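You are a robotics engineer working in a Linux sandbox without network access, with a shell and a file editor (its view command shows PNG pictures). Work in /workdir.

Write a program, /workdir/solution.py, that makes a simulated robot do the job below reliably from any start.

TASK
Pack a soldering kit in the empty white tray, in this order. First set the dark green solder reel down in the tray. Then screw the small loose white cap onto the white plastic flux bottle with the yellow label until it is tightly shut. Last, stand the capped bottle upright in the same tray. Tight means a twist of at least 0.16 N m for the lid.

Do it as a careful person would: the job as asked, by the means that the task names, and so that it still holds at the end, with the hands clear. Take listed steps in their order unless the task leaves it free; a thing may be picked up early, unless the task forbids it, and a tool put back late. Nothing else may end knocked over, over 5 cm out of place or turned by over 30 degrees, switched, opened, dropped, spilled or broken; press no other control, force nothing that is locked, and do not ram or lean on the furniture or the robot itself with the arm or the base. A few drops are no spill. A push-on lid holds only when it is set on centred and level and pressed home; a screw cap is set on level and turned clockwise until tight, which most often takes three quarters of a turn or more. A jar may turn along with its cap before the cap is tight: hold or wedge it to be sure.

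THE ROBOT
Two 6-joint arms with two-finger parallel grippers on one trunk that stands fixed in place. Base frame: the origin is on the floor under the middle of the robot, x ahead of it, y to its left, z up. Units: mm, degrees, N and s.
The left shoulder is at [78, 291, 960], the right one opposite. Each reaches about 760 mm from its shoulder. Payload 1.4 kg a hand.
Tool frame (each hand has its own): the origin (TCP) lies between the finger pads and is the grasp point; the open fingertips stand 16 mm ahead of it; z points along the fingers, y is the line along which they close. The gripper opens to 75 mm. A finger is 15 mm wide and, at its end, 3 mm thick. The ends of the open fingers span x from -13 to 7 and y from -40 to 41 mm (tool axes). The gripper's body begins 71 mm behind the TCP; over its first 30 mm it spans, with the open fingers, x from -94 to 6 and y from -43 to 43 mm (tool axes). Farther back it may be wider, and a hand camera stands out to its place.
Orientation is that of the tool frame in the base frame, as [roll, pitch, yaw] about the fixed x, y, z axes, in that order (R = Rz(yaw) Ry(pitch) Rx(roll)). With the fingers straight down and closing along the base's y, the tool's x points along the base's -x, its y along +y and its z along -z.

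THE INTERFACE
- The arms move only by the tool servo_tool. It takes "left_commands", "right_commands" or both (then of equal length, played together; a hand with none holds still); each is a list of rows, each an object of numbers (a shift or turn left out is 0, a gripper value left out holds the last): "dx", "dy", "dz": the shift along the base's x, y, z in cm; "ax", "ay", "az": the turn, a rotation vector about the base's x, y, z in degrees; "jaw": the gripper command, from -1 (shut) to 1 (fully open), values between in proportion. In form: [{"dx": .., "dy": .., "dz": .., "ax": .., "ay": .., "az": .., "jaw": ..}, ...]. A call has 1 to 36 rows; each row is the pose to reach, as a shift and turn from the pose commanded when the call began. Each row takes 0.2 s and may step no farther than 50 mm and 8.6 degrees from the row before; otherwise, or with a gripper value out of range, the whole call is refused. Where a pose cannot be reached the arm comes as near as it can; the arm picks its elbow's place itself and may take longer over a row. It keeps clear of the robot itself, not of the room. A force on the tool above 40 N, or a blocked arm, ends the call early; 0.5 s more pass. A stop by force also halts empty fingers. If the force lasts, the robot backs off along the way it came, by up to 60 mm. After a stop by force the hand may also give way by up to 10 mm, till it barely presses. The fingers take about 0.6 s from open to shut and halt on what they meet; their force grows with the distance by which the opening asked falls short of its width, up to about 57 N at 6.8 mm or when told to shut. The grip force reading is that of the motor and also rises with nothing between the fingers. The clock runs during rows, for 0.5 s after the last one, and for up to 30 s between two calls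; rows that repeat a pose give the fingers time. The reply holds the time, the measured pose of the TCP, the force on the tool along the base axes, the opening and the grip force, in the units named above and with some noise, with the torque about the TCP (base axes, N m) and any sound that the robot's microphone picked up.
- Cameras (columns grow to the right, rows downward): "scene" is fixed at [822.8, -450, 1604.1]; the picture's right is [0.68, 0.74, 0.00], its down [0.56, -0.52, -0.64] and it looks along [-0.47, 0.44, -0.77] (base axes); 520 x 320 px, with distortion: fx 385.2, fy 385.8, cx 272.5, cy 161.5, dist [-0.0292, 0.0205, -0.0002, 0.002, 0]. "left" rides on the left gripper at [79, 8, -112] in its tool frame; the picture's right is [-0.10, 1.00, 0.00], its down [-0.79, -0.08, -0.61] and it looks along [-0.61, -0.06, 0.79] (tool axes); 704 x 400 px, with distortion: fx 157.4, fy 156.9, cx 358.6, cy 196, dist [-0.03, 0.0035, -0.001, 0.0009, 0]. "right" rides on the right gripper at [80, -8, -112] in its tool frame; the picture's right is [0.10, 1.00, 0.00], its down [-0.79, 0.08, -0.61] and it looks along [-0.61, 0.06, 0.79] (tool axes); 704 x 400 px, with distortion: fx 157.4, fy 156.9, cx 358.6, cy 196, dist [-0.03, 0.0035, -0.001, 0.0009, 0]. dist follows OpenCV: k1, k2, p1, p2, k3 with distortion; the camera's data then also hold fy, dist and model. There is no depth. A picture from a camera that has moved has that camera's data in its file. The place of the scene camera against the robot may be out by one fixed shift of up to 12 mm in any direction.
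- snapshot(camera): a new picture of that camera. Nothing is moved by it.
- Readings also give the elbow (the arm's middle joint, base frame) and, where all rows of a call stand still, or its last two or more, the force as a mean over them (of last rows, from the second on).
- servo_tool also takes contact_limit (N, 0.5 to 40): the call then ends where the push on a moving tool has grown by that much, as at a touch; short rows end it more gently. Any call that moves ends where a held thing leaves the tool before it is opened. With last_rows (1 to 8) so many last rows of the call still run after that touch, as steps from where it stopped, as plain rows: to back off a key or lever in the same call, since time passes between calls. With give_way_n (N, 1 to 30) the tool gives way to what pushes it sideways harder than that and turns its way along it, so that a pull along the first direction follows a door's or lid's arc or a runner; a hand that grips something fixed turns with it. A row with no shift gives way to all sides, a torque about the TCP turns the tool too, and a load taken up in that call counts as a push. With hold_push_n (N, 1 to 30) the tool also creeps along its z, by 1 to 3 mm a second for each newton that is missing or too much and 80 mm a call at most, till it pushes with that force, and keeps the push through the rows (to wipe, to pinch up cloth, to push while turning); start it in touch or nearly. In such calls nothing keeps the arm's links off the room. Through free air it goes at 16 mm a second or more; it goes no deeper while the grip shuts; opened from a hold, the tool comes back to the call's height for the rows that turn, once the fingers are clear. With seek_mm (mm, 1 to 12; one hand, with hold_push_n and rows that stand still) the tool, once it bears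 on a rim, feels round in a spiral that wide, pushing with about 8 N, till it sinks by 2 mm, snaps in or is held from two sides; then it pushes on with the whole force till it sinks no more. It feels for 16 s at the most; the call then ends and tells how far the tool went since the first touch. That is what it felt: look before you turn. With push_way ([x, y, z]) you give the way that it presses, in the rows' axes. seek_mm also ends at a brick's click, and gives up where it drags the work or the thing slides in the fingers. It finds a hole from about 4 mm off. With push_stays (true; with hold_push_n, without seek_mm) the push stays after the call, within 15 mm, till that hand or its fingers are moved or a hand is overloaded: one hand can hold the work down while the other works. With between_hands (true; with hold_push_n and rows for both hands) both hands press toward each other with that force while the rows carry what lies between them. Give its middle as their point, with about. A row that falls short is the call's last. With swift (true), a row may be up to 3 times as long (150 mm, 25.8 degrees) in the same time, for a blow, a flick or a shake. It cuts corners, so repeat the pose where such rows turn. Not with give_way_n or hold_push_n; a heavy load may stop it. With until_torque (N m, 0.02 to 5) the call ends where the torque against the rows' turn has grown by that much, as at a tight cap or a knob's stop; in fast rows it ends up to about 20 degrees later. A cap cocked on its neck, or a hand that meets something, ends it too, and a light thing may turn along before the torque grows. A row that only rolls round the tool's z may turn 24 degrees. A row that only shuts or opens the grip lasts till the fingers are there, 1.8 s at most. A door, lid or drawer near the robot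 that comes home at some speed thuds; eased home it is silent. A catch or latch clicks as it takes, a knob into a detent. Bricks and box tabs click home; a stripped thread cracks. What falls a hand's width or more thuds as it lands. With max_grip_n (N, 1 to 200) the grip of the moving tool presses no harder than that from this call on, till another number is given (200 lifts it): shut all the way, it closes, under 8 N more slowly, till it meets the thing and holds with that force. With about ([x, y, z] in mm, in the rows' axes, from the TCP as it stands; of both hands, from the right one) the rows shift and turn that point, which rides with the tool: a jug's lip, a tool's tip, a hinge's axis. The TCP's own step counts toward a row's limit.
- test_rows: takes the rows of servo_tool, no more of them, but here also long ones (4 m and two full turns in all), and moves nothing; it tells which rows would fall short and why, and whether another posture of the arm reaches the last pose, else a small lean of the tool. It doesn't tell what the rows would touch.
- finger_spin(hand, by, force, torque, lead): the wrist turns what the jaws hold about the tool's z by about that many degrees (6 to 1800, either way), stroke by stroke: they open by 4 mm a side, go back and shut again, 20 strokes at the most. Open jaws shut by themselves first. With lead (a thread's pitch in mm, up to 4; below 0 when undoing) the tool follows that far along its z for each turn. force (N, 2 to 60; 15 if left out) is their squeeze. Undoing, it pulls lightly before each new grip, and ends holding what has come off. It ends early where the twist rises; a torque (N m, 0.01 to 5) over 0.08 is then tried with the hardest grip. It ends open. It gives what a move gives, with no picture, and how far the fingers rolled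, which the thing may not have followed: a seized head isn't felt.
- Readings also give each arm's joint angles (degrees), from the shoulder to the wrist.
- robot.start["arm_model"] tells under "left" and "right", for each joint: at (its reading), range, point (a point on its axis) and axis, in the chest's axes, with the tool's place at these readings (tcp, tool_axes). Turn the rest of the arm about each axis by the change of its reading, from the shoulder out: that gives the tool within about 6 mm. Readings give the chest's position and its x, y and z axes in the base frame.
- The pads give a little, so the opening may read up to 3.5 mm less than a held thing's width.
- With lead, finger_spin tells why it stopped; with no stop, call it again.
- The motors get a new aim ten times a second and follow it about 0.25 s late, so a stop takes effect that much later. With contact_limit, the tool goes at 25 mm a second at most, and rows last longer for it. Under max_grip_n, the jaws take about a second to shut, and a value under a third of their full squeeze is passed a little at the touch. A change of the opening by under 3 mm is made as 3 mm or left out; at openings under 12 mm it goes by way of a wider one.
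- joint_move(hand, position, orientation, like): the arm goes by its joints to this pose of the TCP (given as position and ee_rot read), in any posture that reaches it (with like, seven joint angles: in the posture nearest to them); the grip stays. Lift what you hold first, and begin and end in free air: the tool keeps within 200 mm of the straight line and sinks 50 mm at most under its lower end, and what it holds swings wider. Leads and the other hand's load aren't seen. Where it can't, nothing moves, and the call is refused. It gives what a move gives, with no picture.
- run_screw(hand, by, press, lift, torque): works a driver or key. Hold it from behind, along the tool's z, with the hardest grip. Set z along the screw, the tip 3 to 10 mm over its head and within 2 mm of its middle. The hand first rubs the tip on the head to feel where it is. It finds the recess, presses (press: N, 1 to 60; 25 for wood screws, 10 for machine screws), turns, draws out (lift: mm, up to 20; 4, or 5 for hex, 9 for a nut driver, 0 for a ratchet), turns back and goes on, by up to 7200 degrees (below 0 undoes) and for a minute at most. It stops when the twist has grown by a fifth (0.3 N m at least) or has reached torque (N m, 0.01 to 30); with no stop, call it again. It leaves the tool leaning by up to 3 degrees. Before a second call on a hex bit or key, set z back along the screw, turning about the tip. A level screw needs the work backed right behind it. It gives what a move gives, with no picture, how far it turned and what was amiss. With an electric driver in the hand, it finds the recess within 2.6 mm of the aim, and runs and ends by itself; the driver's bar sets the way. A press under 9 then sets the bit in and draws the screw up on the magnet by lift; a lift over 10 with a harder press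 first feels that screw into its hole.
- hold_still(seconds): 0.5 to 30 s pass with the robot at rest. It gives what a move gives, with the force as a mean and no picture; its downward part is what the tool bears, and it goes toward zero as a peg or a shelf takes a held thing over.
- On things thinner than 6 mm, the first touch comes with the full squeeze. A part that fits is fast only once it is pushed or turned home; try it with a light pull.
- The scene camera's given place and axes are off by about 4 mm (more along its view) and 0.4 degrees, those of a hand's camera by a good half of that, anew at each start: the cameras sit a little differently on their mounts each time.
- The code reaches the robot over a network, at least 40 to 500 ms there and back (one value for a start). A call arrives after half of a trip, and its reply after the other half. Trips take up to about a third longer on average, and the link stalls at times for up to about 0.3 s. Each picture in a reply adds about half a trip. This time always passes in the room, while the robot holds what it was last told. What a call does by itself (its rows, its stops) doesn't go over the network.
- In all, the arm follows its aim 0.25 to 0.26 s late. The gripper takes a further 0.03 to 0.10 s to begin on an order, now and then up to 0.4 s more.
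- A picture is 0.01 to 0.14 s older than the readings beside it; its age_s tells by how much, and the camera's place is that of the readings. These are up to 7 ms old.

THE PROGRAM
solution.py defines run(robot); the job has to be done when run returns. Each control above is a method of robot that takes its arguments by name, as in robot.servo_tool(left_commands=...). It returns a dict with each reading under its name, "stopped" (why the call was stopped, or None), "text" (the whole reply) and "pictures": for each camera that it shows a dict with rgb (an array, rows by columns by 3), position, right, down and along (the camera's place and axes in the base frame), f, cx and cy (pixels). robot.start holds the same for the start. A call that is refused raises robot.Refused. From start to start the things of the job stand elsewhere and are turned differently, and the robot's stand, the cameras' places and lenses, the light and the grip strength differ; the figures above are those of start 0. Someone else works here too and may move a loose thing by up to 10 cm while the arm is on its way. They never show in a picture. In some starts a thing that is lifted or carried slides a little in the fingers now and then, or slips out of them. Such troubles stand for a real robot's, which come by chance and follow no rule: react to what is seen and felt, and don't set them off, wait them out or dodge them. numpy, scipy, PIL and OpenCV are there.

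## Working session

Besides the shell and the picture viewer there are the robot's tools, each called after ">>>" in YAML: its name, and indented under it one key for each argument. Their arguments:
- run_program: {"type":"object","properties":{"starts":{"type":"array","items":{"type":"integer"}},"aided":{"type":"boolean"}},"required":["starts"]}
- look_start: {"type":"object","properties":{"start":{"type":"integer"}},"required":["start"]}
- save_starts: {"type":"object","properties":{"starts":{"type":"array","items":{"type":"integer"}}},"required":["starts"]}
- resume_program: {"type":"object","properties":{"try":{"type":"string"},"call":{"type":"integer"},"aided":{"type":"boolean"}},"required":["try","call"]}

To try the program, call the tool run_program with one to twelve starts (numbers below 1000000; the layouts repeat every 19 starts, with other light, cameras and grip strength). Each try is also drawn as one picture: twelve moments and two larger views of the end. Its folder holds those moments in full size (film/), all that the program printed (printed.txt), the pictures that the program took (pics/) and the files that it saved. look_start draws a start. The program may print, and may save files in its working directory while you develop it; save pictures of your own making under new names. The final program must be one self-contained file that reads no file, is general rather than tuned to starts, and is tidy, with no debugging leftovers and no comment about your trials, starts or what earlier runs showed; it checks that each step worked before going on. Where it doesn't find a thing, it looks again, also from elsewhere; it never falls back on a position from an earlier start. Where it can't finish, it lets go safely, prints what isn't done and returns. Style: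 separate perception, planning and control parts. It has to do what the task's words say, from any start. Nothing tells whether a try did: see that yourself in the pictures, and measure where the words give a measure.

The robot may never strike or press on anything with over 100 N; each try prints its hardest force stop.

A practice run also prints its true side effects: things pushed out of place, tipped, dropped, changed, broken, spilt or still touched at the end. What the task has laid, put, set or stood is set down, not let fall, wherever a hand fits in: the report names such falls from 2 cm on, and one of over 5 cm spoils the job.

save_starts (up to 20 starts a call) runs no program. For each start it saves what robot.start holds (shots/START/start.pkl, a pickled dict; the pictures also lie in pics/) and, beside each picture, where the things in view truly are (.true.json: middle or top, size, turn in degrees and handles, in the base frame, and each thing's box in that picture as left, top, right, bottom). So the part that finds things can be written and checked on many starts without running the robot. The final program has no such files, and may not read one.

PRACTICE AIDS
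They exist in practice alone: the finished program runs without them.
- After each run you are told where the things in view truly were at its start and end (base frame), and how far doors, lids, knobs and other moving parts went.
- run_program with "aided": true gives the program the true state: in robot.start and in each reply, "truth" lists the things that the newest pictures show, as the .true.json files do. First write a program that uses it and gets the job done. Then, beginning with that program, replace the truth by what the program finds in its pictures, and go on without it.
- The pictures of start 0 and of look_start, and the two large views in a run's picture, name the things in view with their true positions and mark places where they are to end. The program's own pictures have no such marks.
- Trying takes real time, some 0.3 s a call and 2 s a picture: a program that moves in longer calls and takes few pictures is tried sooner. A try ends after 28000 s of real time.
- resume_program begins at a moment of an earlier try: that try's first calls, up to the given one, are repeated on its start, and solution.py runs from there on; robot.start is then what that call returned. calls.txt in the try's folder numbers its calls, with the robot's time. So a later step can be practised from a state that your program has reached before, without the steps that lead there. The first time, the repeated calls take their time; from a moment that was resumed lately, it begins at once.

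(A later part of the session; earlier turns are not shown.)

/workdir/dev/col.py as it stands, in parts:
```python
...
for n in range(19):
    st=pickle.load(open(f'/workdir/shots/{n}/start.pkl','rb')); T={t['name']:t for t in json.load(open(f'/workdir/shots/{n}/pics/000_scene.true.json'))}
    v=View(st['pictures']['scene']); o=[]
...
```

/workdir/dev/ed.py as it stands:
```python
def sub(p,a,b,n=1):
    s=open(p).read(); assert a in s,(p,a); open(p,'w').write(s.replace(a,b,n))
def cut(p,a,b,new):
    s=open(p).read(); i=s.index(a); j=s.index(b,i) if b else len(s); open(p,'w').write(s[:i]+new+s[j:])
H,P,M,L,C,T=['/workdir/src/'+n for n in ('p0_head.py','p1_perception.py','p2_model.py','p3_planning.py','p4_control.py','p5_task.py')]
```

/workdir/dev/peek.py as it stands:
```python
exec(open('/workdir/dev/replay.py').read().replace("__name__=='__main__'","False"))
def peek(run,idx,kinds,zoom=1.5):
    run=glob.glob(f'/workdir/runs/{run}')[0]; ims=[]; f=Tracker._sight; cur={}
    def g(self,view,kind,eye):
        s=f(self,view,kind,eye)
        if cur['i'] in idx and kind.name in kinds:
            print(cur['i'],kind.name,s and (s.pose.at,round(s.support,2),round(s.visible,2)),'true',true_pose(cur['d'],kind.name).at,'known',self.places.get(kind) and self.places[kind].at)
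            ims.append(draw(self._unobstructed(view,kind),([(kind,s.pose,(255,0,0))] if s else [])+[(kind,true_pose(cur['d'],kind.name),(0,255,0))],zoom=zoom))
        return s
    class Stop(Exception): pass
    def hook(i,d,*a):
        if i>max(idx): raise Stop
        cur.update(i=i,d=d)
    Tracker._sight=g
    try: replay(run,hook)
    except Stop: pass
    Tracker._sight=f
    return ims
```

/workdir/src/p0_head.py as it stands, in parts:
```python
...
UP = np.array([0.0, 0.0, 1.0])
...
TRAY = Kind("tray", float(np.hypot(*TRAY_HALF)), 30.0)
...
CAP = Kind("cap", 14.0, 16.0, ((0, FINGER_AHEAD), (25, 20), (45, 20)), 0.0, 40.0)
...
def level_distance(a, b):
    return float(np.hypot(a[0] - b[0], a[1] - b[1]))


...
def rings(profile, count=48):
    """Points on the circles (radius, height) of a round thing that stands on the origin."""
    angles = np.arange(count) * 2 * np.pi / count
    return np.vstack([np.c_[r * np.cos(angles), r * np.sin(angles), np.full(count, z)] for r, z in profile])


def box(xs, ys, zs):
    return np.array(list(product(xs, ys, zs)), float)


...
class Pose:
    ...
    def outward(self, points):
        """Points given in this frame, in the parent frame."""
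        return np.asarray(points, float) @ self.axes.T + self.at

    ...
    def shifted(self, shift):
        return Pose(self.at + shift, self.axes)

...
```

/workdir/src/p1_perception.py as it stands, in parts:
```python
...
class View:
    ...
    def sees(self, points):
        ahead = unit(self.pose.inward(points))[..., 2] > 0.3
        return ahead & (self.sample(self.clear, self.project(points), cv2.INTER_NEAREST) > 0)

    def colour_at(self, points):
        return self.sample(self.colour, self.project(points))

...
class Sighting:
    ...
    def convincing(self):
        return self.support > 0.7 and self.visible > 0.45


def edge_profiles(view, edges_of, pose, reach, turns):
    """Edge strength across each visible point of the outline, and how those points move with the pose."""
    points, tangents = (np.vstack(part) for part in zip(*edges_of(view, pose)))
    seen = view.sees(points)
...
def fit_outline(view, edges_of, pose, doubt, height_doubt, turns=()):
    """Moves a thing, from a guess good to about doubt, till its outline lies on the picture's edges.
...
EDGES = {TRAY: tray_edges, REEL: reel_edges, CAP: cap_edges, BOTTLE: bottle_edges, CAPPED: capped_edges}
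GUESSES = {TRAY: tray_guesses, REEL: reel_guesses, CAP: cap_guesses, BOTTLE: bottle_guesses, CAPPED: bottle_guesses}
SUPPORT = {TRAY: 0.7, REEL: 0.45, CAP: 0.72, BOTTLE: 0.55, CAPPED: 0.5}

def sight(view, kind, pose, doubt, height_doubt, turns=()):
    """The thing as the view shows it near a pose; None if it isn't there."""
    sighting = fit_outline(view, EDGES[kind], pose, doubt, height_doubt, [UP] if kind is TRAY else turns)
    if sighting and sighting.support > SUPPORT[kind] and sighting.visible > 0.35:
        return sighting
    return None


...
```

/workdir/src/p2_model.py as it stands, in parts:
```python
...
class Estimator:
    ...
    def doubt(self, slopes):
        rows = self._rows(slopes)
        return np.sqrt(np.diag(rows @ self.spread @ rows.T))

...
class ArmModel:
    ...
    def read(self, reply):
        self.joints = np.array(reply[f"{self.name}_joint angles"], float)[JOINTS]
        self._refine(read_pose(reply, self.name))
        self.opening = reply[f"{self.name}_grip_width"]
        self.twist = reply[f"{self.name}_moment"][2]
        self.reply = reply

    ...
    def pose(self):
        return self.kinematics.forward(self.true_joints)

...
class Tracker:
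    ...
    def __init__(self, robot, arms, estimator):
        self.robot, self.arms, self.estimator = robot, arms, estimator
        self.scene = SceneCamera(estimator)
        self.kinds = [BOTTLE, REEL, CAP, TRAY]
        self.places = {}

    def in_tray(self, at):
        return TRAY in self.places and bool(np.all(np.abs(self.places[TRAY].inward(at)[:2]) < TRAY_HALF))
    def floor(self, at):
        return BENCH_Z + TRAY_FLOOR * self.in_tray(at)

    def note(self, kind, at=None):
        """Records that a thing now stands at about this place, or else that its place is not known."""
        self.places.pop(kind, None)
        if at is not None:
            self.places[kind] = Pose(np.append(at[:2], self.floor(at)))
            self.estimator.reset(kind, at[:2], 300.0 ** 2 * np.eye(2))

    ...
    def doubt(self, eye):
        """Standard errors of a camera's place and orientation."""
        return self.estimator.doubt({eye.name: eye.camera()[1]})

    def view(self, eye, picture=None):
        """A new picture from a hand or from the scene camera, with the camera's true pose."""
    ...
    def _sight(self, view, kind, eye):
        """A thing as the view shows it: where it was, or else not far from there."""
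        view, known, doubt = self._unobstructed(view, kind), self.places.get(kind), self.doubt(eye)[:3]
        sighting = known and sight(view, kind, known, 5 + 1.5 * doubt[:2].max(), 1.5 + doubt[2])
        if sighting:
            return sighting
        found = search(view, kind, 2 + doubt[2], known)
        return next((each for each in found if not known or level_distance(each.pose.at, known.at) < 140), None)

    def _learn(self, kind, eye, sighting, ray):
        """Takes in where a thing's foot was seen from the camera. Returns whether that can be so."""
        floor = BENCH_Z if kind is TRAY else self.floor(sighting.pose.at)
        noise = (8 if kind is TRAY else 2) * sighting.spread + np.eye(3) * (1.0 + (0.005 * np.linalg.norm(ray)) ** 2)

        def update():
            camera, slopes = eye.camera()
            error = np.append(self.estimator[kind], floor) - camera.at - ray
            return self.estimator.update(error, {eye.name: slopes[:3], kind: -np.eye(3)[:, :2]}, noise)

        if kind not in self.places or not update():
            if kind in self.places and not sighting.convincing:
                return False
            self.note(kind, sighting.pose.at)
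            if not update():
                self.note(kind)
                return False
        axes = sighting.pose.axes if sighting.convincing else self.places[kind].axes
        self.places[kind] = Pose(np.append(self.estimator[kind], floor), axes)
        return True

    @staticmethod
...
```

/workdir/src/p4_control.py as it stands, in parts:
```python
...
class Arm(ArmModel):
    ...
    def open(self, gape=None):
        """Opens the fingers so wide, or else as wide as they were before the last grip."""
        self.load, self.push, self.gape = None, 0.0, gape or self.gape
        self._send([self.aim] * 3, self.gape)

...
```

```bash
cd /workdir; sed -i "s/000_scene.true.json'))}/000_scene.true.json'))['things']}/" dev/col.py; python3 dev/col.py
```

```text
0 | tray 1.00 [ -1  23 -20] [(1.0, 23)] | reel 0.26 [-2 -9  0] [(0.63, 13), (0.49, 544), (0.46, 658)] | cap 0.91 [ 9 12  0] [(0.91, 15)] | bott 0.82 [11  8  3] [(0.8, 14)]
1 | tray 1.00 [  0 -18  10] [(1.0, 18), (0.81, 452)] | reel 0.83 [-2 -9 -4] [(0.83, 9), (0.52, 617), (0.49, 659)] | cap 1.00 [ 0 -6 -1] [(1.0, 7)] | bott 0.76 [  1 -12   3] [(0.76, 10)]
2 | tray 0.76 [-8 -6  6] [(0.76, 9)] | reel 0.76 [  1 -15  -7] [(0.76, 15)] | cap 0.97 [ 2 -9 -2] [(0.97, 9)] | bott 0.81 [ 7 -9  2] [(0.82, 11)]
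3 | tray 1.00 [ 0  3 -2] [(1.0, 3)] | reel 0.60 [ -8  -4 -10] [(0.6, 7)] | cap 0.97 [-1  0 -3] [(0.97, 1)] | bott 0.85 [2 2 1] [(0.85, 3)]
4 | tray 0.97 [-6 -7  2] [(0.97, 9)] | reel 0.80 [-14 -18  -7] [(0.8, 21)] | cap 1.00 [ -9 -10  -2] [(1.0, 13)] | bott 0.80 [-4 -8  3] [(0.8, 9)]
5 | tray 0.70 [-13  -7  -1] [(0.7, 15)] | reel 0.71 [-21 -12 -11] [(0.71, 25)] | cap 0.97 [-12  -9   0] [(0.97, 15)] | bott 0.72 [-10  -8   1] [(0.73, 14)]
6 | tray 0.86 [-4  5 -1] [] | reel 0.75 [-11   8 -10] [(0.75, 14)] | cap 0.97 [-6  5 -1] [(0.97, 7)] | bott 0.80 [-6  5 -2] [(0.81, 10)]
7 | tray 0.95 [ 0 -2  1] [(0.95, 2)] | reel 0.74 [-14   6 -14] [(0.74, 15), (0.51, 631)] | cap 1.00 [-4  4  0] [(1.0, 6)] | bott 0.88 [-2  0  2] [(0.89, 3)]
8 | tray 0.78 [-17 -15 -22] [(0.85, 28)] | reel 0.74 [-9 -7 -6] [(0.74, 11)] | cap 0.94 [-3 -1 -2] [(0.94, 3)] | bott 0.88 [-1  0  2] [(0.88, 1)]
9 | tray 0.94 [-3 -7 -6] [(0.94, 8)] | reel 0.68 [-3 -2 -9] [(0.71, 3)] | cap 1.00 [ -4 -14  -3] [(1.0, 19)] | bott 0.80 [ -3 -16  -1] [(0.8, 15)]
10 | tray 0.98 [-1 -1 -3] [(0.98, 2)] | reel 0.77 [ -8  -2 -10] [(0.77, 8)] | cap 1.00 [ 0 -3 -1] [(1.0, 4)] | bott 0.82 [ 1 -4 -1] [(0.81, 2)]
11 | tray 0.77 [-8 -4  3] [(0.98, 7)] | reel 0.54 [-4  3 -9] [(0.55, 6)] | cap 0.66 [ 4  2 -1] [] | bott 0.78 [ 8 -3  3] [(0.78, 7)]
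12 | tray 0.86 [-4  0  1] [(0.86, 4)] | reel 0.54 [-13  -4  -8] [(0.53, 13)] | cap 0.89 [-7  0  1] [(0.89, 8)] | bott 0.77 [ 0 -2  6] [(0.77, 2)]
13 | tray 0.86 [6 4 3] [(0.86, 7)] | reel 0.72 [-12   3 -12] [(0.72, 12)] | cap 0.49 [2 5 0] [] | bott 0.82 [7 1 6] [(0.82, 7)]
14 | tray 1.00 [-15   4  10] [(1.0, 15)] | reel 0.36 [ -9 -12   2] [(0.82, 21), (0.5, 626), (0.47, 568)] | cap 0.94 [-16  16   0] [(0.94, 23)] | bott 0.82 [-15   6   8] [(0.82, 18)]
15 | tray 0.83 [ 6 -8 -2] [(0.83, 10)] | reel 0.31 [-8  6  0] [(0.59, 7), (0.52, 557)] | cap 1.00 [ 2 -7 -3] [(1.0, 9)] | bott 0.78 [  5 -11   1] [(0.8, 11)]
16 | tray 0.96 [ 3 12  5] [(0.96, 13)] | reel 0.67 [-7  5 -7] [(0.66, 8)] | cap 1.00 [-4 10  0] [(1.0, 11)] | bott 0.81 [4 9 7] [(0.82, 10)]
17 | tray 0.77 [-2  1 -3] [(0.95, 8)] | reel 0.61 [ 3 -6 -7] [(0.61, 5)] | cap 1.00 [ 7  0 -3] [(1.0, 8)] | bott 0.93 [12  2  4] []
18 | tray 0.96 [-3 13  0] [(0.71, 19)] | reel 0.20 [-12 -18   3] [(0.85, 13)] | cap 0.43 [-13  12  -1] [(0.92, 14)] | bott 0.88 [-1 13  6] [(0.88, 13)]
('reel', 'green') 169 [-0.03 -0.02  0.02  0.1   0.2 ] [ 33.72  63.01  84.01 112.19 125.79] ['024_start4:36l', '024_start2:19r', '016_start0:32l']
('cap', 'white') 109 [ 67.21  86.14 109.89 220.01 254.61] [0.01 0.04 0.07 0.09 0.13] ['017_start6:38s', '017_start6:35r', 's18']
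('bottle', 'yellow') 209 [0.32 0.33 0.34 0.46 0.53] [ 63.53  87.68 103.75 115.05 139.72] ['024_start4:26l', '016_start0:22l', '024_start1:38s']
('bottle', 'white') 213 [ 69.66  78.62  88.78 106.92 157.57] [0.01 0.06 0.15 0.17 0.19] ['024_start3:40l', '016_start0:31l', '024_start3:21l']
('tray', 'white') 183 [ 92.93 101.31 118.45 142.11 210.81] [0.01 0.03 0.05 0.08 0.1 ] ['017_start6:17r', '016_start0:16r', '024_start1:35l']
```

```bash
cd /workdir; python3 - <<'E'
exec(open('/workdir/dev/ed.py').read())
cut(P,'def sight(',None,'''WHITE = {TRAY: box(np.linspace(-72, 72, 7), np.linspace(-102, 102, 9), (TRAY.height,)),
         CAP: rings([(4.0, CAP.height), (9.0, CAP.height)], 8)}


def is_white(view, points):
    bright, green, yellow = view.colour_at(points)[view.sees(points)].T
    return np.sum((bright < 60) | (np.abs(green) + np.abs(yellow) > 0.2 * (bright + 20))) <= 0.1 * len(bright)


def sight(view, kind, pose, doubt, height_doubt, turns=()):
    """The thing as the view shows it near a pose; None if it isn't there."""
    sighting = fit_outline(view, EDGES[kind], pose, doubt, height_doubt, [UP] if kind is TRAY else turns)
    if sighting is None or sighting.support < SUPPORT[kind] or sighting.visible < 0.35:
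        return None
    return sighting if kind not in WHITE or is_white(view, sighting.pose.outward(WHITE[kind])) else None


def search(view, kind, height_doubt, near=None):
    """All that the view shows of this kind, the likeliest first. Near a pose, it is found by its outline alone."""
    guesses = [guess for guess in GUESSES[kind](view) if kind.radius * view.focal[0] > 4 * np.linalg.norm(guess.at - view.pose.at)]
    found = [sight(view, kind, guess, 10.0 if kind is TRAY else 6.0, height_doubt) for guess in guesses]
    found = [(each.proof - 0.05 * rank, each) for rank, each in enumerate(found) if each and each.visible > 0.7]
    if near and not found:
        around = [sight(view, kind, near.shifted(shift), 7.0, height_doubt) for shift in rings([(14.0, 0.0)], 6)]
        found = [(each.proof, each) for each in around if each and each.convincing]
    return [each for _, each in sorted(found, key=lambda pair: -pair[0])]
''')
sub(P,'''        return self.support > 0.7 and self.visible > 0.45
''','''        return self.support > 0.7 and self.visible > 0.45

    @property
    def proof(self):
        return self.support * self.visible
''')
sub(M,"        self.places = {}\n","        self.places = {}\n        self.proofs = {}  # how well each thing has been seen where it is taken to be\n")
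sub(M,"    def note(self, kind, at=None):","    def note(self, kind, at=None, proof=1.0):")
sub(M,"            self.places[kind] = Pose(np.append(at[:2], self.floor(at)))\n","            self.places[kind], self.proofs[kind] = Pose(np.append(at[:2], self.floor(at))), proof\n")
cut(M,"        found = search(view, kind, 2 + doubt[2], known)","    def _learn(",'''        for each in search(view, kind, 2 + doubt[2], known):
            if not known or level_distance(each.pose.at, known.at) < 140 or each.proof > self.proofs[kind] + 0.05:
                return each
        return None

''')
sub(M,'''            if kind in self.places and not sighting.convincing:
                return False
            self.note(kind, sighting.pose.at)
''','''            if kind in self.places and not sighting.convincing and sighting.visible < 0.7:
                return False
            self.note(kind, sighting.pose.at, 0.0)
''')
sub(M,'''        self.places[kind] = Pose(np.append(self.estimator[kind], floor), axes)
''','''        self.places[kind] = Pose(np.append(self.estimator[kind], floor), axes)
        self.proofs[kind] = max(self.proofs[kind], sighting.proof)
''')
sub(M,'"""A thing as the view shows it: where it was, or else not far from there."""','"""A thing as the view shows it: where it was, or not far from there, or else more clearly than there."""')
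E
export OMP_NUM_THREADS=1; time python3 dev/replay.py 016 017 024 | sed 's/1s:[a-z]*\[[^]]*\]//g'
```

```text
/016_start0 views 34 {'tray': 30, 'reel': 24, 'cap': 14, 'bott': 22, 'capp': 10} rms 4.6     2l:tray[9 1] 3r:tray[10 -1]
/017_start1 views 37 {'tray': 26, 'reel': 28, 'cap': 20, 'bott': 30, 'capp': 0} rms 3.4    
/017_start2 views 22 {'tray': 13, 'reel': 20, 'cap': 11, 'bott': 11, 'capp': 0} rms 3.0  
/017_start3 views 48 {'tray': 42, 'reel': 37, 'cap': 30, 'bott': 36, 'capp': 0} rms 2.2 
/017_start4 views 21 {'tray': 14, 'reel': 18, 'cap': 13, 'bott': 16, 'capp': 0} rms 5.1    
/017_start5 views 30 {'tray': 12, 'reel': 17, 'cap': 21, 'bott': 21, 'capp': 0} rms 3.5   
/017_start6 views 38 {'tray': 26, 'reel': 23, 'cap': 17, 'bott': 30, 'capp': 0} rms 59.2  30s:cap[ -47 -544]
/024_start1 views 37 {'tray': 30, 'reel': 29, 'cap': 17, 'bott': 19, 'capp': 11} rms 3.3    
/024_start2 views 38 {'tray': 25, 'reel': 37, 'cap': 20, 'bott': 26, 'capp': 0} rms 2.8  
/024_start3 views 45 {'tray': 37, 'reel': 37, 'cap': 19, 'bott': 30, 'capp': 12} rms 2.2 
/024_start4 views 40 {'tray': 27, 'reel': 26, 'cap': 18, 'bott': 22, 'capp': 12} rms 4.3    
real	1m41.395s
user	3m4.893s
sys	0m1.507s
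```

```bash
cd /workdir && ls && wc -l src/*.py dev/*.py && cat build.sh && cat src/p0_head.py
```

```text
build.sh
dev
old
pics
runs
shots
show.sh
solution.py
src
start0
view
xb.sh
   147 src/p0_head.py
   414 src/p1_perception.py
   347 src/p2_model.py
   200 src/p3_planning.py
   125 src/p4_control.py
   432 src/p5_task.py
    12 dev/an1.py
    46 dev/an2.py
    26 dev/an3.py
    15 dev/an4.py
    15 dev/an5.py
    17 dev/an6.py
    53 dev/batch.py
    44 dev/batch2.py
    13 dev/batch3.py
    36 dev/col.py
    26 dev/common.py
    12 dev/crop.py
    22 dev/crops.py
     5 dev/ed.py
    30 dev/exp1.py
    59 dev/exp2.py
    20 dev/exp3.py
    25 dev/exp4.py
    26 dev/exp5.py
    20 dev/exp6.py
    23 dev/exp7.py
    18 dev/exp8.py
    63 dev/exp_base.py
    19 dev/geo.py
    28 dev/kin.py
    15 dev/lay.py
    64 dev/manh.py
    56 dev/off.py
    16 dev/overview.py
    18 dev/peek.py
    17 dev/prof.py
    13 dev/reach.py
    48 dev/replay.py
     5 dev/sum.py
    32 dev/t_perc.py
    40 dev/t_plan.py
    93 dev/trace.py
    13 dev/x1.py
    17 dev/x2.py
     4 dev/x3.py
    18 dev/x4.py
    17 dev/x_base.py
    12 dev/zoom.py
  2836 total
#!/bin/bash
cd /workdir; if [ "$1" = final ]; then cat src/p*.py > solution.py; else cat src/p*.py dev/trace.py > solution.py; fi; python3 -c "import runpy;runpy.run_path('solution.py')"
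"""Packs a soldering kit: reel into the tray, cap onto the flux bottle, bottle into the tray.

Lengths are in mm, angles in degrees, forces in N, all in the robot's base frame.
"""
from contextlib import suppress
from copy import copy
from dataclasses import dataclass, field
from itertools import chain, combinations, product

import cv2
import numpy as np
from scipy.ndimage import maximum_filter
from scipy.spatial import cKDTree
from scipy.spatial.transform import Rotation

# ======================================================================================
# The workplace and the parts of the kit
# ======================================================================================

BENCH_Z = 750.0
WORK_X = (270.0, 780.0)  # the part of the bench that the arms can serve
WORK_Y = (-600.0, 460.0)
EQUIPMENT_X, EQUIPMENT_Z = 620.0, 1000.0  # other equipment stands beyond this x, up to this height

TRAY_HALF = np.array([80.0, 110.0])
TRAY_WALL = TRAY_FLOOR = 4.0
TRAY_TAPER = 3.0  # by how much its foot stands in from its rim

# Round shapes, as (radius, height over the foot).
REEL_FOOT, REEL_COIL, REEL_TOP = ((32.0, 0.0), (32.0, 4.0)), ((26.0, 4.0), (26.0, 40.0)), ((32.0, 40.0), (32.0, 44.0))
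CAP_SHAPE = ((14.0, 0.0), (14.0, 15.0), (13.4, 16.0))
BOTTLE_BODY = ((25.0, 0.0), (28.0, 5.0), (28.0, 78.5), (26.9, 84.0), (12.4, 106.0))
BOTTLE_COLLAR = ((14.4, 108.4), (14.4, 112.2))
BOTTLE_NECK = ((11.0, 112.2), (11.0, 128.0))
BOTTLE_MOUTH = (9.7, 128.0)
BOTTLE_LABEL = ((28.0, 9.8), (28.0, 49.0))
CAP_SEAT = 117.0  # height of the cap's foot on the bottle, midway along the thread

JAW_OPEN = 75.0
FINGER_AHEAD = 16.0  # how far the fingertips stand ahead of the TCP
UP = np.array([0.0, 0.0, 1.0])


@dataclass(frozen=True)
class Kind:
    """A thing of the kit. Its place is always that of the middle of its foot."""
    name: str
    radius: float
    height: float
    grips: tuple = ()  # (tilt of the hand, height of the TCP over the foot), best first
    weight: float = 0.0
    squeeze: float = 60.0


TRAY = Kind("tray", float(np.hypot(*TRAY_HALF)), 30.0)
REEL = Kind("reel", 32.0, 44.0, ((45, 26), (30, 26), (55, 28), (10, 26)), 2.5)
CAP = Kind("cap", 14.0, 16.0, ((0, FINGER_AHEAD), (25, 20), (45, 20)), 0.0, 40.0)
BOTTLE = Kind("bottle", 28.0, 128.0, ((55, 65), (45, 69), (35, 72)), 0.4)
CAPPED = Kind("capped bottle", 28.0, CAP_SEAT + CAP.height, BOTTLE.grips, BOTTLE.weight)


class Setback(Exception):
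    """A step has not worked out and has to be begun anew."""


def turn(vector):
    """Rotation matrix (or matrices) of a rotation vector."""
    return Rotation.from_rotvec(vector, degrees=True).as_matrix()


def turn_vector(matrix):
    return Rotation.from_matrix(matrix).as_rotvec(degrees=True)


def unit(vectors):
    vectors = np.asarray(vectors, float)
    return vectors / np.maximum(np.linalg.norm(vectors, axis=-1, keepdims=True), 1e-9)


def level_distance(a, b):
    return float(np.hypot(a[0] - b[0], a[1] - b[1]))


def heading(vector):
    return float(np.degrees(np.arctan2(vector[1], vector[0])))


def rings(profile, count=48):
    """Points on the circles (radius, height) of a round thing that stands on the origin."""
    angles = np.arange(count) * 2 * np.pi / count
    return np.vstack([np.c_[r * np.cos(angles), r * np.sin(angles), np.full(count, z)] for r, z in profile])


def box(xs, ys, zs):
    return np.array(list(product(xs, ys, zs)), float)


@dataclass
class Pose:
    at: np.ndarray
    axes: np.ndarray = field(default_factory=lambda: np.eye(3))

    def outward(self, points):
        """Points given in this frame, in the parent frame."""
        return np.asarray(points, float) @ self.axes.T + self.at

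    def inward(self, points):
        return (np.asarray(points, float) - self.at) @ self.axes

    def __mul__(self, other):
        return Pose(self.outward(other.at), self.axes @ other.axes)

    def inverse(self):
        return Pose(-self.at @ self.axes, self.axes.T)

    def shifted(self, shift):
        return Pose(self.at + shift, self.axes)

    def turned(self, vector, about):
        rotation = turn(vector)
        return Pose(about + rotation @ (self.at - about), rotation @ self.axes)


def frame(at, axes):
    """The pose with this origin whose x, y and z axes are, up to rounding, the given ones."""
    return Pose(np.array(at, float), Rotation.from_matrix(np.transpose(axes)).as_matrix())


def hand_parts(opening):
    """The gripper as convex bodies, by their corners in the tool's frame."""
    parts = [box((-94, 7), (-45, 45), (-60, -101)), box((-74, -14), (-30, 30), (-101, -180))]
    for side in (-1, 1):
        pad = side * opening / 2
        tip = box((-4, 7), (pad, pad + 3 * side), (FINGER_AHEAD,))
        knee = box((-45, 7), (pad, pad + 19 * side), (-32,))
        root = box((-94, 7), (pad, pad + 30 * side), (-52, -68))
        parts += [np.vstack([tip, knee]), np.vstack([knee, root])]
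    return parts


def body(kind):
    """Points on the hull of a round thing, in its own frame."""
    if kind in (BOTTLE, CAPPED):
        return rings(BOTTLE_BODY + ((CAP.radius, kind.height),), 16)
    return rings(((kind.radius, 0.0), (kind.radius, kind.height)), 16)
```

```bash
cd /workdir && cat src/p1_perception.py
```

```text
# ======================================================================================
# Perception
# ======================================================================================


class View:
    """A picture with the lens and the pose of its camera."""

    def __init__(self, picture):
        self.rgb = np.ascontiguousarray(picture["rgb"], np.uint8)
        self.pose = frame(picture["position"], [picture["right"], picture["down"], picture["along"]])
        self.focal = np.array([picture["f"], picture.get("fy", picture["f"])], float)
        self.centre = np.array([picture["cx"], picture["cy"]], float)
        self.lens = np.array(picture.get("dist", np.zeros(5)), float)
        self.clear = np.zeros(self.rgb.shape[:2], np.uint8)
        self.clear[2:-2, 2:-2] = 1
        self.colour = self._balanced_colour()

    def _balanced_colour(self):
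        """Brightness, greenness and yellowness of each pixel, with the bench's colour cast taken out."""
        rgb = self.rgb.astype(np.float32)
        grid = bench_grid(12.0, BENCH_Z)
        bench = self.sample(rgb, self.project(grid))[self.sees(grid)]
        bench = bench[(bench.min(1) > 20) & (bench.max(1) < 245)]
        if len(bench) > 100:
            rgb = rgb / np.median(bench / bench.mean(1, keepdims=True), axis=0).astype(np.float32)
        return rgb @ np.float32([[1 / 3, -0.5, 0.5], [1 / 3, 1.0, 0.5], [1 / 3, -0.5, -1.0]])

    def project(self, points):
        local = self.pose.inward(points)
        depth = np.maximum(local[..., 2], 1.0)
        x, y = np.clip(local[..., 0] / depth, -4, 4), np.clip(local[..., 1] / depth, -4, 4)
        k1, k2, p1, p2, k3 = self.lens
        r2 = x * x + y * y
        gain = 1 + r2 * (k1 + r2 * (k2 + r2 * k3))
        bent = np.stack([x * gain + 2 * p1 * x * y + p2 * (r2 + 2 * x * x),
                         y * gain + 2 * p2 * x * y + p1 * (r2 + 2 * y * y)], -1)
        return bent * self.focal + self.centre

    @staticmethod
    def sample(image, pixels, interpolation=cv2.INTER_LINEAR):
        flat = np.clip(pixels, -9, 9999).astype(np.float32).reshape(-1, 2)
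        count = len(flat)
        flat = np.vstack([flat, np.zeros((1000 - count % 1000, 2), np.float32)]).reshape(-1, 1000, 2)
        values = cv2.remap(image, flat, None, interpolation)
        return values.reshape(-1, *image.shape[2:])[:count].reshape(pixels.shape[:-1] + image.shape[2:])

    def sees(self, points):
        ahead = unit(self.pose.inward(points))[..., 2] > 0.3
        return ahead & (self.sample(self.clear, self.project(points), cv2.INTER_NEAREST) > 0)

    def colour_at(self, points):
        return self.sample(self.colour, self.project(points))

    def without(self, bodies):
        """The same view, less what lies behind the convex bodies around these sets of points."""
        view = copy(self)
        view.clear = self.clear.copy()
        for points in bodies:
            points = points[self.pose.inward(points)[:, 2] > 5.0]
            if len(points) > 2:
                hull = cv2.convexHull(np.int32(np.round(self.project(points))))
                cv2.fillConvexPoly(view.clear, hull, 0)
                cv2.polylines(view.clear, [hull], True, 0, 3)
        return view


def bench_grid(step, height):
    xs, ys = np.meshgrid(np.arange(*WORK_X, step), np.arange(*WORK_Y, step), indexing="ij")
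    return np.stack([xs, ys, np.full(xs.shape, height)], -1)


# ---- The camera's true orientation, from the level and plumb edges of the room -------


def straight_edges(view):
    """The ends of the picture's straight edges as rays in the camera's frame, and their lengths in pixels."""
    zoom, border = 1.5, np.array([30, 15])
    lens = np.array([[view.focal[0], 0, view.centre[0]], [0, view.focal[1], view.centre[1]], [0, 0, 1]])
    ideal = lens.copy()
    ideal[:2, 2] += border
    ideal[:2] *= zoom
    size = tuple(int(v) for v in (np.array(view.rgb.shape[1::-1]) + 2 * border) * zoom)
    maps = cv2.initUndistortRectifyMap(lens, view.lens, None, ideal, size, cv2.CV_32FC1)
    grey = np.uint8(255 * (cv2.cvtColor(view.rgb, cv2.COLOR_RGB2GRAY) / 255) ** 0.6)
    straight = cv2.remap(grey, *maps, cv2.INTER_CUBIC, borderMode=cv2.BORDER_REPLICATE)
    clear = cv2.remap(cv2.erode(view.clear, np.ones((5, 5), np.uint8)), *maps, cv2.INTER_NEAREST)
    found = cv2.createLineSegmentDetector(cv2.LSD_REFINE_STD, 0.6).detect(straight)[0]
    ends = np.zeros((0, 2, 2)) if found is None else found.reshape(-1, 2, 2)
    lengths = np.linalg.norm(ends[:, 0] - ends[:, 1], axis=1) / zoom
    keep = lengths > 12
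    for share in (0.1, 0.5, 0.9):
        keep &= view.sample(clear, ends[:, 0] * share + ends[:, 1] * (1 - share), cv2.INTER_NEAREST) > 0
    rays = np.concatenate([ends[keep], np.ones((keep.sum(), 2, 1))], -1) @ np.linalg.inv(ideal).T
    return rays, lengths[keep]


def room_turn(view, span):
    """The turn, within span, that makes the camera see the room's edges along the base's axes.

    Returns its rotation vector and covariance, or None if the picture shows too few such edges.
    """
    rays, lengths = straight_edges(view)
    if len(rays) < 12:
        return None

    def misses(vectors):
        """For each edge and axis, by how many pixels the edge's ends miss that direction."""
        directions = turn(vectors) @ view.pose.axes
        lines = np.cross(rays.mean(1)[:, None], directions[..., None, :, :])
        across = np.einsum("...nkj,nj->...nk", lines, rays[:, 0])
        return view.focal[0] * across / np.linalg.norm(lines[..., :2], axis=-1)

    steps = np.linspace(-span, span, 2 * int(np.ceil(span / 2)) + 1)
    trials = box(steps, steps, steps)
    slant = np.degrees(np.abs(misses(trials)).min(-1) / (lengths / 2))
    best = None
    for vector in trials[np.argsort(-np.exp(-(slant / 1.5) ** 2) @ lengths)[:4]]:
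        for tolerance in (1.5, 1.0, 0.7, 0.5, 0.3, 0.3, 0.2, 0.2):
            table = misses(vector + np.vstack([np.zeros(3), 0.01 * np.eye(3)]))
            table = table[:, np.arange(len(rays)), np.abs(table[0]).argmin(1)]
            miss, slope = table[0], (table[1:] - table[0]).T / 0.01
            noise = np.hypot(0.12, np.radians(tolerance) * lengths / 2)
            weight = (noise * (1 + (miss / noise) ** 2)) ** -2
            spread = np.linalg.inv(slope.T @ (slope * weight[:, None]) + np.eye(3) / 25)
            vector = vector - spread @ slope.T @ (weight * miss)
        support = np.exp(-(miss / noise / 1.5) ** 2) @ lengths
        if best is None or support > best[0]:
            best = support, vector, spread
    support, vector, spread = best
    if support < 700 or np.abs(vector).max() > span + 2:
        return None
    return vector, spread


# ---- Outlines of the things, and fitting them to a picture ---------------------------


def silhouette(view, points, behind=()):
    """Points and tangents along the outline of a convex body, less what other convex bodies cover."""
    pixels = view.project(points)
    order = cv2.convexHull(np.float32(pixels), returnPoints=False)[:, 0]
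    order = np.append(order, order[0])
    run = np.append(0, np.cumsum(np.linalg.norm(np.diff(pixels[order], axis=0), axis=1)))
    stations = np.linspace(0, run[-1], int(np.clip(run[-1] / 2, 24, 160)), endpoint=False)
    side = np.clip(np.searchsorted(run, stations, "right") - 1, 0, len(order) - 2)
    share = (stations - run[side]) / np.maximum(run[side + 1] - run[side], 1e-9)
    along = points[order[side + 1]] - points[order[side]]
    return uncovered(view, (points[order[side]] + share[:, None] * along, unit(along)), behind)


def circle(view, pose, radius, height):
    scale = np.linalg.norm(np.diff(view.project(pose.outward([[0, 0, height], [radius, 0, height]])), axis=0))
    local = rings([(radius, height)], int(np.clip(3 * scale, 24, 96)))
    return pose.outward(local), unit(np.cross(UP, local)) @ pose.axes.T


def uncovered(view, edge, bodies):
    points, tangents = edge
    keep = np.ones(len(points), bool)
    for body in bodies:
        hull = cv2.convexHull(np.float32(view.project(body)))
        keep &= np.array([cv2.pointPolygonTest(hull, pixel, True) < -1.0 for pixel in view.project(points).tolist()], bool)
    return points[keep], tangents[keep]


def facing(view, pose, edge, sign=1):
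    """The part of a circle on a round thing that faces the camera, or with sign -1 faces away."""
    points, tangents = edge
    keep = sign * np.sum(np.cross(tangents, pose.axes[:, 2]) * unit(view.pose.at - points), 1) > 0.08
    return points[keep], tangents[keep]


def tray_edges(view, pose):
    rim, foot = (box(*np.outer(TRAY_HALF - inset, (-1, 1)), (z,)) for inset, z in ((0.0, TRAY.height), (TRAY_TAPER, 0.0)))
    points, tangents = silhouette(view, pose.outward(np.vstack([rim, foot])))
    keep = (np.max(TRAY_HALF - np.abs(pose.inward(points)[:, :2]), axis=1) > 18) & (np.abs(tangents[:, 2]) < 0.1)
    return [(points[keep], tangents[keep])]


def reel_edges(view, pose):
    foot, coil, top = (pose.outward(rings(part)) for part in (REEL_FOOT, REEL_COIL, REEL_TOP))
    return [silhouette(view, top), silhouette(view, coil, (top,)), silhouette(view, foot, (top, coil))]


def cap_edges(view, pose):
    return [silhouette(view, pose.outward(rings(CAP_SHAPE))), facing(view, pose, circle(view, pose, *CAP_SHAPE[1]))]


def flask_edges(view, pose, top):
    """The bottle's body with its label, under the round shape top."""
    flask, collar, top = (pose.outward(rings(part)) for part in (BOTTLE_BODY, BOTTLE_COLLAR, top))
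    label = [uncovered(view, facing(view, pose, circle(view, pose, *edge)), (top, collar)) for edge in BOTTLE_LABEL]
    return [silhouette(view, flask, (top, collar)), silhouette(view, top, (collar,))] + label


def bottle_edges(view, pose):
    return flask_edges(view, pose, BOTTLE_NECK) + [facing(view, pose, circle(view, pose, *BOTTLE_MOUTH))]


def capped_edges(view, pose):
    return flask_edges(view, pose, np.add(CAP_SHAPE, (0.0, CAP_SEAT)))


@dataclass
class Sighting:
    """A thing as one picture shows it. The pose is that of the middle of its foot."""
    pose: Pose
    spread: np.ndarray  # covariance of its place
    support: float  # share of the visible outline that lies on edges of the picture
    visible: float  # share of the outline that is in sight

    @property
    def convincing(self):
        return self.support > 0.7 and self.visible > 0.45

    @property
    def proof(self):
        return self.support * self.visible


def edge_profiles(view, edges_of, pose, reach, turns):
    """Edge strength across each visible point of the outline, and how those points move with the pose."""
    points, tangents = (np.vstack(part) for part in zip(*edges_of(view, pose)))
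    seen = view.sees(points)
    points, tangents = points[seen], tangents[seen]
    pixels = view.project(points)
    along = unit(view.project(points + 0.5 * tangents) - pixels)
    normals = np.c_[-along[:, 1], along[:, 0]]
    offsets = np.arange(-reach - 0.5, reach + 0.51, 0.25)
    lines = pixels[:, None] + offsets[:, None] * normals[:, None]
    colours = np.mean([view.sample(view.colour, lines + side * along[:, None], cv2.INTER_CUBIC)
                       for side in (-0.7, 0.0, 0.7)], axis=0)
    strength = np.linalg.norm((colours[:, 4:] - colours[:, :-4]) * [1.0, 1.5, 0.7], axis=-1)
    motions = list(np.eye(3)) + [np.radians(np.cross(axis, points - pose.at)) for axis in turns]
    slopes = np.stack([np.sum((view.project(points + 0.1 * m) - pixels) * normals, 1) / 0.1 for m in motions], 1)
    return strength, offsets[2:-2], slopes, seen.mean() if len(seen) else 0.0


def fit_outline(view, edges_of, pose, doubt, height_doubt, turns=()):
    """Moves a thing, from a guess good to about doubt, till its outline lies on the picture's edges.

    Its height is trusted to height_doubt. It may also turn about the axes in turns.
    """
    guess = pose.at
    turns = np.reshape(turns, (-1, 3))

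    def moved(step):
        return Pose(pose.at + step[:3], turn(step[3:] @ turns) @ pose.axes)

    ray = unit(pose.at - view.pose.at)
    scale = view.focal[0] / max(view.pose.inward(pose.at)[2], 40.0)
    reach = float(np.ceil(np.clip(1.5 * (doubt + height_doubt / 2) * scale, 3, 16)))
    strength, offsets, slopes, visible = edge_profiles(view, edges_of, pose, reach, turns)
    if len(strength) < 12:
        return None
    across = np.linspace(-doubt, doubt, 2 * int(np.clip(doubt * scale * 1.5, 3, 8)) + 1)
    deep = np.linspace(-2, 2, 7) * height_doubt / max(abs(ray[2]), 0.4)
    sideways = unit(np.cross(ray, [0.3, 0.9, 0.1]))
    trials = np.array(list(product(across, across, deep, *[(-3.0, 0.0, 3.0)] * len(turns))))
    trials[:, :3] = trials[:, :3] @ np.array([sideways, np.cross(ray, sideways), ray])
    index = np.clip(np.rint((trials @ slopes.T - offsets[0]) / 0.25).astype(int), 0, len(offsets) - 1)
    pose = moved(trials[np.sqrt(strength)[np.arange(len(strength)), index].sum(1).argmax()])

    for reach, tolerance in ((2.5, 1.0), (1.5, 0.6), (1.5, 0.4), (1.5, 0.4)):
        strength, offsets, slopes, visible = edge_profiles(view, edges_of, pose, reach, turns)
        if len(strength) < 12:
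            return None
        peak = strength.argmax(1)
        inner = np.clip(peak, 1, len(offsets) - 2)
        before, top, after = (strength[np.arange(len(peak)), inner + k] for k in (-1, 0, 1))
        shift = offsets[inner] + 0.125 * np.clip((before - after) / np.minimum(before - 2 * top + after, -1e-6), -2, 2)
        trust = (peak == inner) * np.clip((top - 2.0) / 6.0, 0, 1)
        prior = np.diag([0.2 / doubt ** 2] * 2 + [0.5 / height_doubt ** 2] + [1e-2] * len(turns))
        pull = prior[:, :3] @ (guess - pose.at)
        step = np.zeros(slopes.shape[1])
        for _ in range(5):
            weight = trust / (1 + ((shift - slopes @ step) / tolerance) ** 2)
            normal = slopes.T @ (slopes * weight[:, None])
            step = np.linalg.solve(normal + prior, slopes.T @ (weight * shift) + pull)
        pose = moved(step)
    support = np.mean((trust > 0.3) & (np.abs(shift - slopes @ step) < 0.7))
    spread = np.linalg.inv(normal / max(weight.sum(), 1.0) + 1e-6 * np.eye(len(step)))[:3, :3] * (0.15 / max(support, 0.1) ** 2) ** 2
    return Sighting(pose, spread, float(support), float(visible))


# ---- Finding the things on the bench -------------------------------------------------


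def peaks(score, grid, floor, count=4):
    """The best places of a score over the bench, best first."""
    rows, columns = np.nonzero((score == maximum_filter(score, 9)) & (score > floor))
    return [(rows[k], columns[k], np.append(grid[rows[k], columns[k], :2], BENCH_Z))
            for k in np.argsort(-score[rows, columns])[:count]]


class TopView:
    """A picture laid out flat, as it would be if all that it shows lay at one height."""

    def __init__(self, view, height, step):
        self.grid = bench_grid(step, height)
        self.seen = np.float32(view.sees(self.grid))
        self.bright, self.green, self.yellow = np.moveaxis(view.colour_at(self.grid), -1, 0)
        self.step = step

    def offsets(self, reach):
        line = np.arange(-int(reach / self.step), int(reach / self.step) + 1) * self.step
        return np.meshgrid(line, line, indexing="ij")

    def mean(self, layer, window, least=0.5):
        """Mean of a layer over a window around each place; nan where too little of it is in sight."""
        window = np.float32(window / window.sum())
        total, seen = (cv2.filter2D(np.float32(image), -1, window, borderType=cv2.BORDER_CONSTANT)
                       for image in (layer * self.seen, self.seen))
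        return np.where(seen > least, total / np.maximum(seen, least), np.nan)


def tray_guesses(view):
    """An evenly bright rectangle with darker bench along its sides."""
    top = TopView(view, BENCH_Z + TRAY.height / 2, 5.0)
    light = np.log(top.bright + 20) - 3 * (np.abs(top.yellow) + np.abs(top.green)) / (top.bright + 20)
    x, y = top.offsets(170)
    yaws, scores = np.arange(0, 180, 6), []
    for yaw in yaws:
        local = np.stack([x, y], -1) @ turn(yaw * UP)[:2, :2]
        outside = np.max(np.abs(local) - TRAY_HALF, axis=-1)
        border = (outside > 5) & (outside < 25)
        scores.append(top.mean(light, outside < -5) - top.mean(np.minimum(light, np.log(140)), border, 0.35))
    scores = np.nan_to_num(scores)
    return [Pose(at, turn(yaws[scores[:, i, j].argmax()] * UP)) for i, j, at in peaks(scores.max(0), top.grid, 0.2, 5)]


def reel_guesses(view):
    """A green ring around a white label."""
    top = TopView(view, BENCH_Z + REEL.height, 3.0)
    radius = np.hypot(*top.offsets(40))
    rim = (radius > 21) & (radius < 29)
    green = top.mean(np.clip(top.green / (top.bright + 15), -0.1, 0.18), rim)
    label = top.mean(np.log(top.bright + 10), radius < 11) - top.mean(np.log(top.bright + 10), rim)
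    return [Pose(at) for _, _, at in peaks(np.nan_to_num(np.maximum(green, 0) * np.clip(label, 0, 1.2)), top.grid, 0.025)]


def cap_guesses(view):
    """A small colourless disc that is brighter than what lies around it."""
    top = TopView(view, BENCH_Z + CAP.height, 2.5)
    x, y = top.offsets(24)
    radius = np.hypot(x, y)
    light = np.log(top.bright + 20)
    tint = (np.abs(top.yellow) + np.abs(top.green)) / (top.bright + 20)
    around = [top.mean(light, (radius > 17) & (radius < 23) & (x * dx + y * dy > 0.7 * radius), 0.3)
              for dx, dy in rings([(1, 0)], 8)[:, :2]]
    around = np.sort(np.nan_to_num(around, nan=9.0), axis=0)[:6].mean(0)
    score = top.mean(light - 2 * tint, radius < 11, 0.7) - around
    return [Pose(at) for _, _, at in peaks(np.nan_to_num(score), top.grid, 0.1, 8)]


def bottle_guesses(view):
    """A yellow band with a colourless, light body over it."""
    grid = bench_grid(6.0, BENCH_Z)
    toward = unit((view.pose.at - grid) * [1, 1, 0])
    wall = np.stack([grid + BOTTLE.radius * toward @ turn(angle * UP) for angle in (-50, -20, 20, 50)])

    def band(heights):
        points = np.concatenate([wall + height * UP for height in heights])
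        bright, green, yellow = np.moveaxis(view.colour_at(points), -1, 0)
        seen = view.sees(points)
        tint = np.clip((yellow - np.abs(green - yellow / 3)) / (bright + 15), 0, 0.5)
        return [(layer * seen).sum(0) / np.maximum(seen.sum(0), len(points) / 2) for layer in (tint, bright)]

    (label, label_bright), (body, body_bright) = band((14, 25, 36)), band((54, 66, 78))
    score = (label - body) * np.clip(body_bright / (label_bright + 1), 0, 1)
    return [Pose(at) for _, _, at in peaks(score, grid, 0.12)]


def front_edge(view):
    """The x at which the dark bench begins, seen from its far side; None if that edge doesn't show."""
    top = TopView(view, BENCH_Z, 4.0)
    light = np.where(top.seen > 0, np.log(top.bright + 20), np.nan)[:, np.abs(top.grid[0, :, 1]) < 300]
    falls = np.mean(np.nan_to_num(light[:-4] - light[4:]) > 0.3, axis=1)
    rows = np.nonzero(falls > max(0.25, 0.8 * falls.max()))[0]
    return float(top.grid[rows[:4] + 2, 0, 0].mean()) if len(rows) else None


EDGES = {TRAY: tray_edges, REEL: reel_edges, CAP: cap_edges, BOTTLE: bottle_edges, CAPPED: capped_edges}
GUESSES = {TRAY: tray_guesses, REEL: reel_guesses, CAP: cap_guesses, BOTTLE: bottle_guesses, CAPPED: bottle_guesses}
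SUPPORT = {TRAY: 0.7, REEL: 0.45, CAP: 0.72, BOTTLE: 0.55, CAPPED: 0.5}


WHITE = {TRAY: box(np.linspace(-72, 72, 7), np.linspace(-102, 102, 9), (TRAY.height,)),
         CAP: rings([(4.0, CAP.height), (9.0, CAP.height)], 8)}


def is_white(view, points):
    bright, green, yellow = view.colour_at(points)[view.sees(points)].T
    return np.sum((bright < 60) | (np.abs(green) + np.abs(yellow) > 0.2 * (bright + 20))) <= 0.1 * len(bright)


def sight(view, kind, pose, doubt, height_doubt, turns=()):
    """The thing as the view shows it near a pose; None if it isn't there."""
    sighting = fit_outline(view, EDGES[kind], pose, doubt, height_doubt, [UP] if kind is TRAY else turns)
    if sighting is None or sighting.support < SUPPORT[kind] or sighting.visible < 0.35:
        return None
    return sighting if kind not in WHITE or is_white(view, sighting.pose.outward(WHITE[kind])) else None


def search(view, kind, height_doubt, near=None):
    """All that the view shows of this kind, the likeliest first. Near a pose, it is found by its outline alone."""
    guesses = [guess for guess in GUESSES[kind](view) if kind.radius * view.focal[0] > 4 * np.linalg.norm(guess.at - view.pose.at)]
    found = [sight(view, kind, guess, 10.0 if kind is TRAY else 6.0, height_doubt) for guess in guesses]
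    found = [(each.proof - 0.05 * rank, each) for rank, each in enumerate(found) if each and each.visible > 0.7]
    if near and not found:
        around = [sight(view, kind, near.shifted(shift), 7.0, height_doubt) for shift in rings([(14.0, 0.0)], 6)]
        found = [(each.proof, each) for each in around if each and each.convincing]
    return [each for _, each in sorted(found, key=lambda pair: -pair[0])]
```

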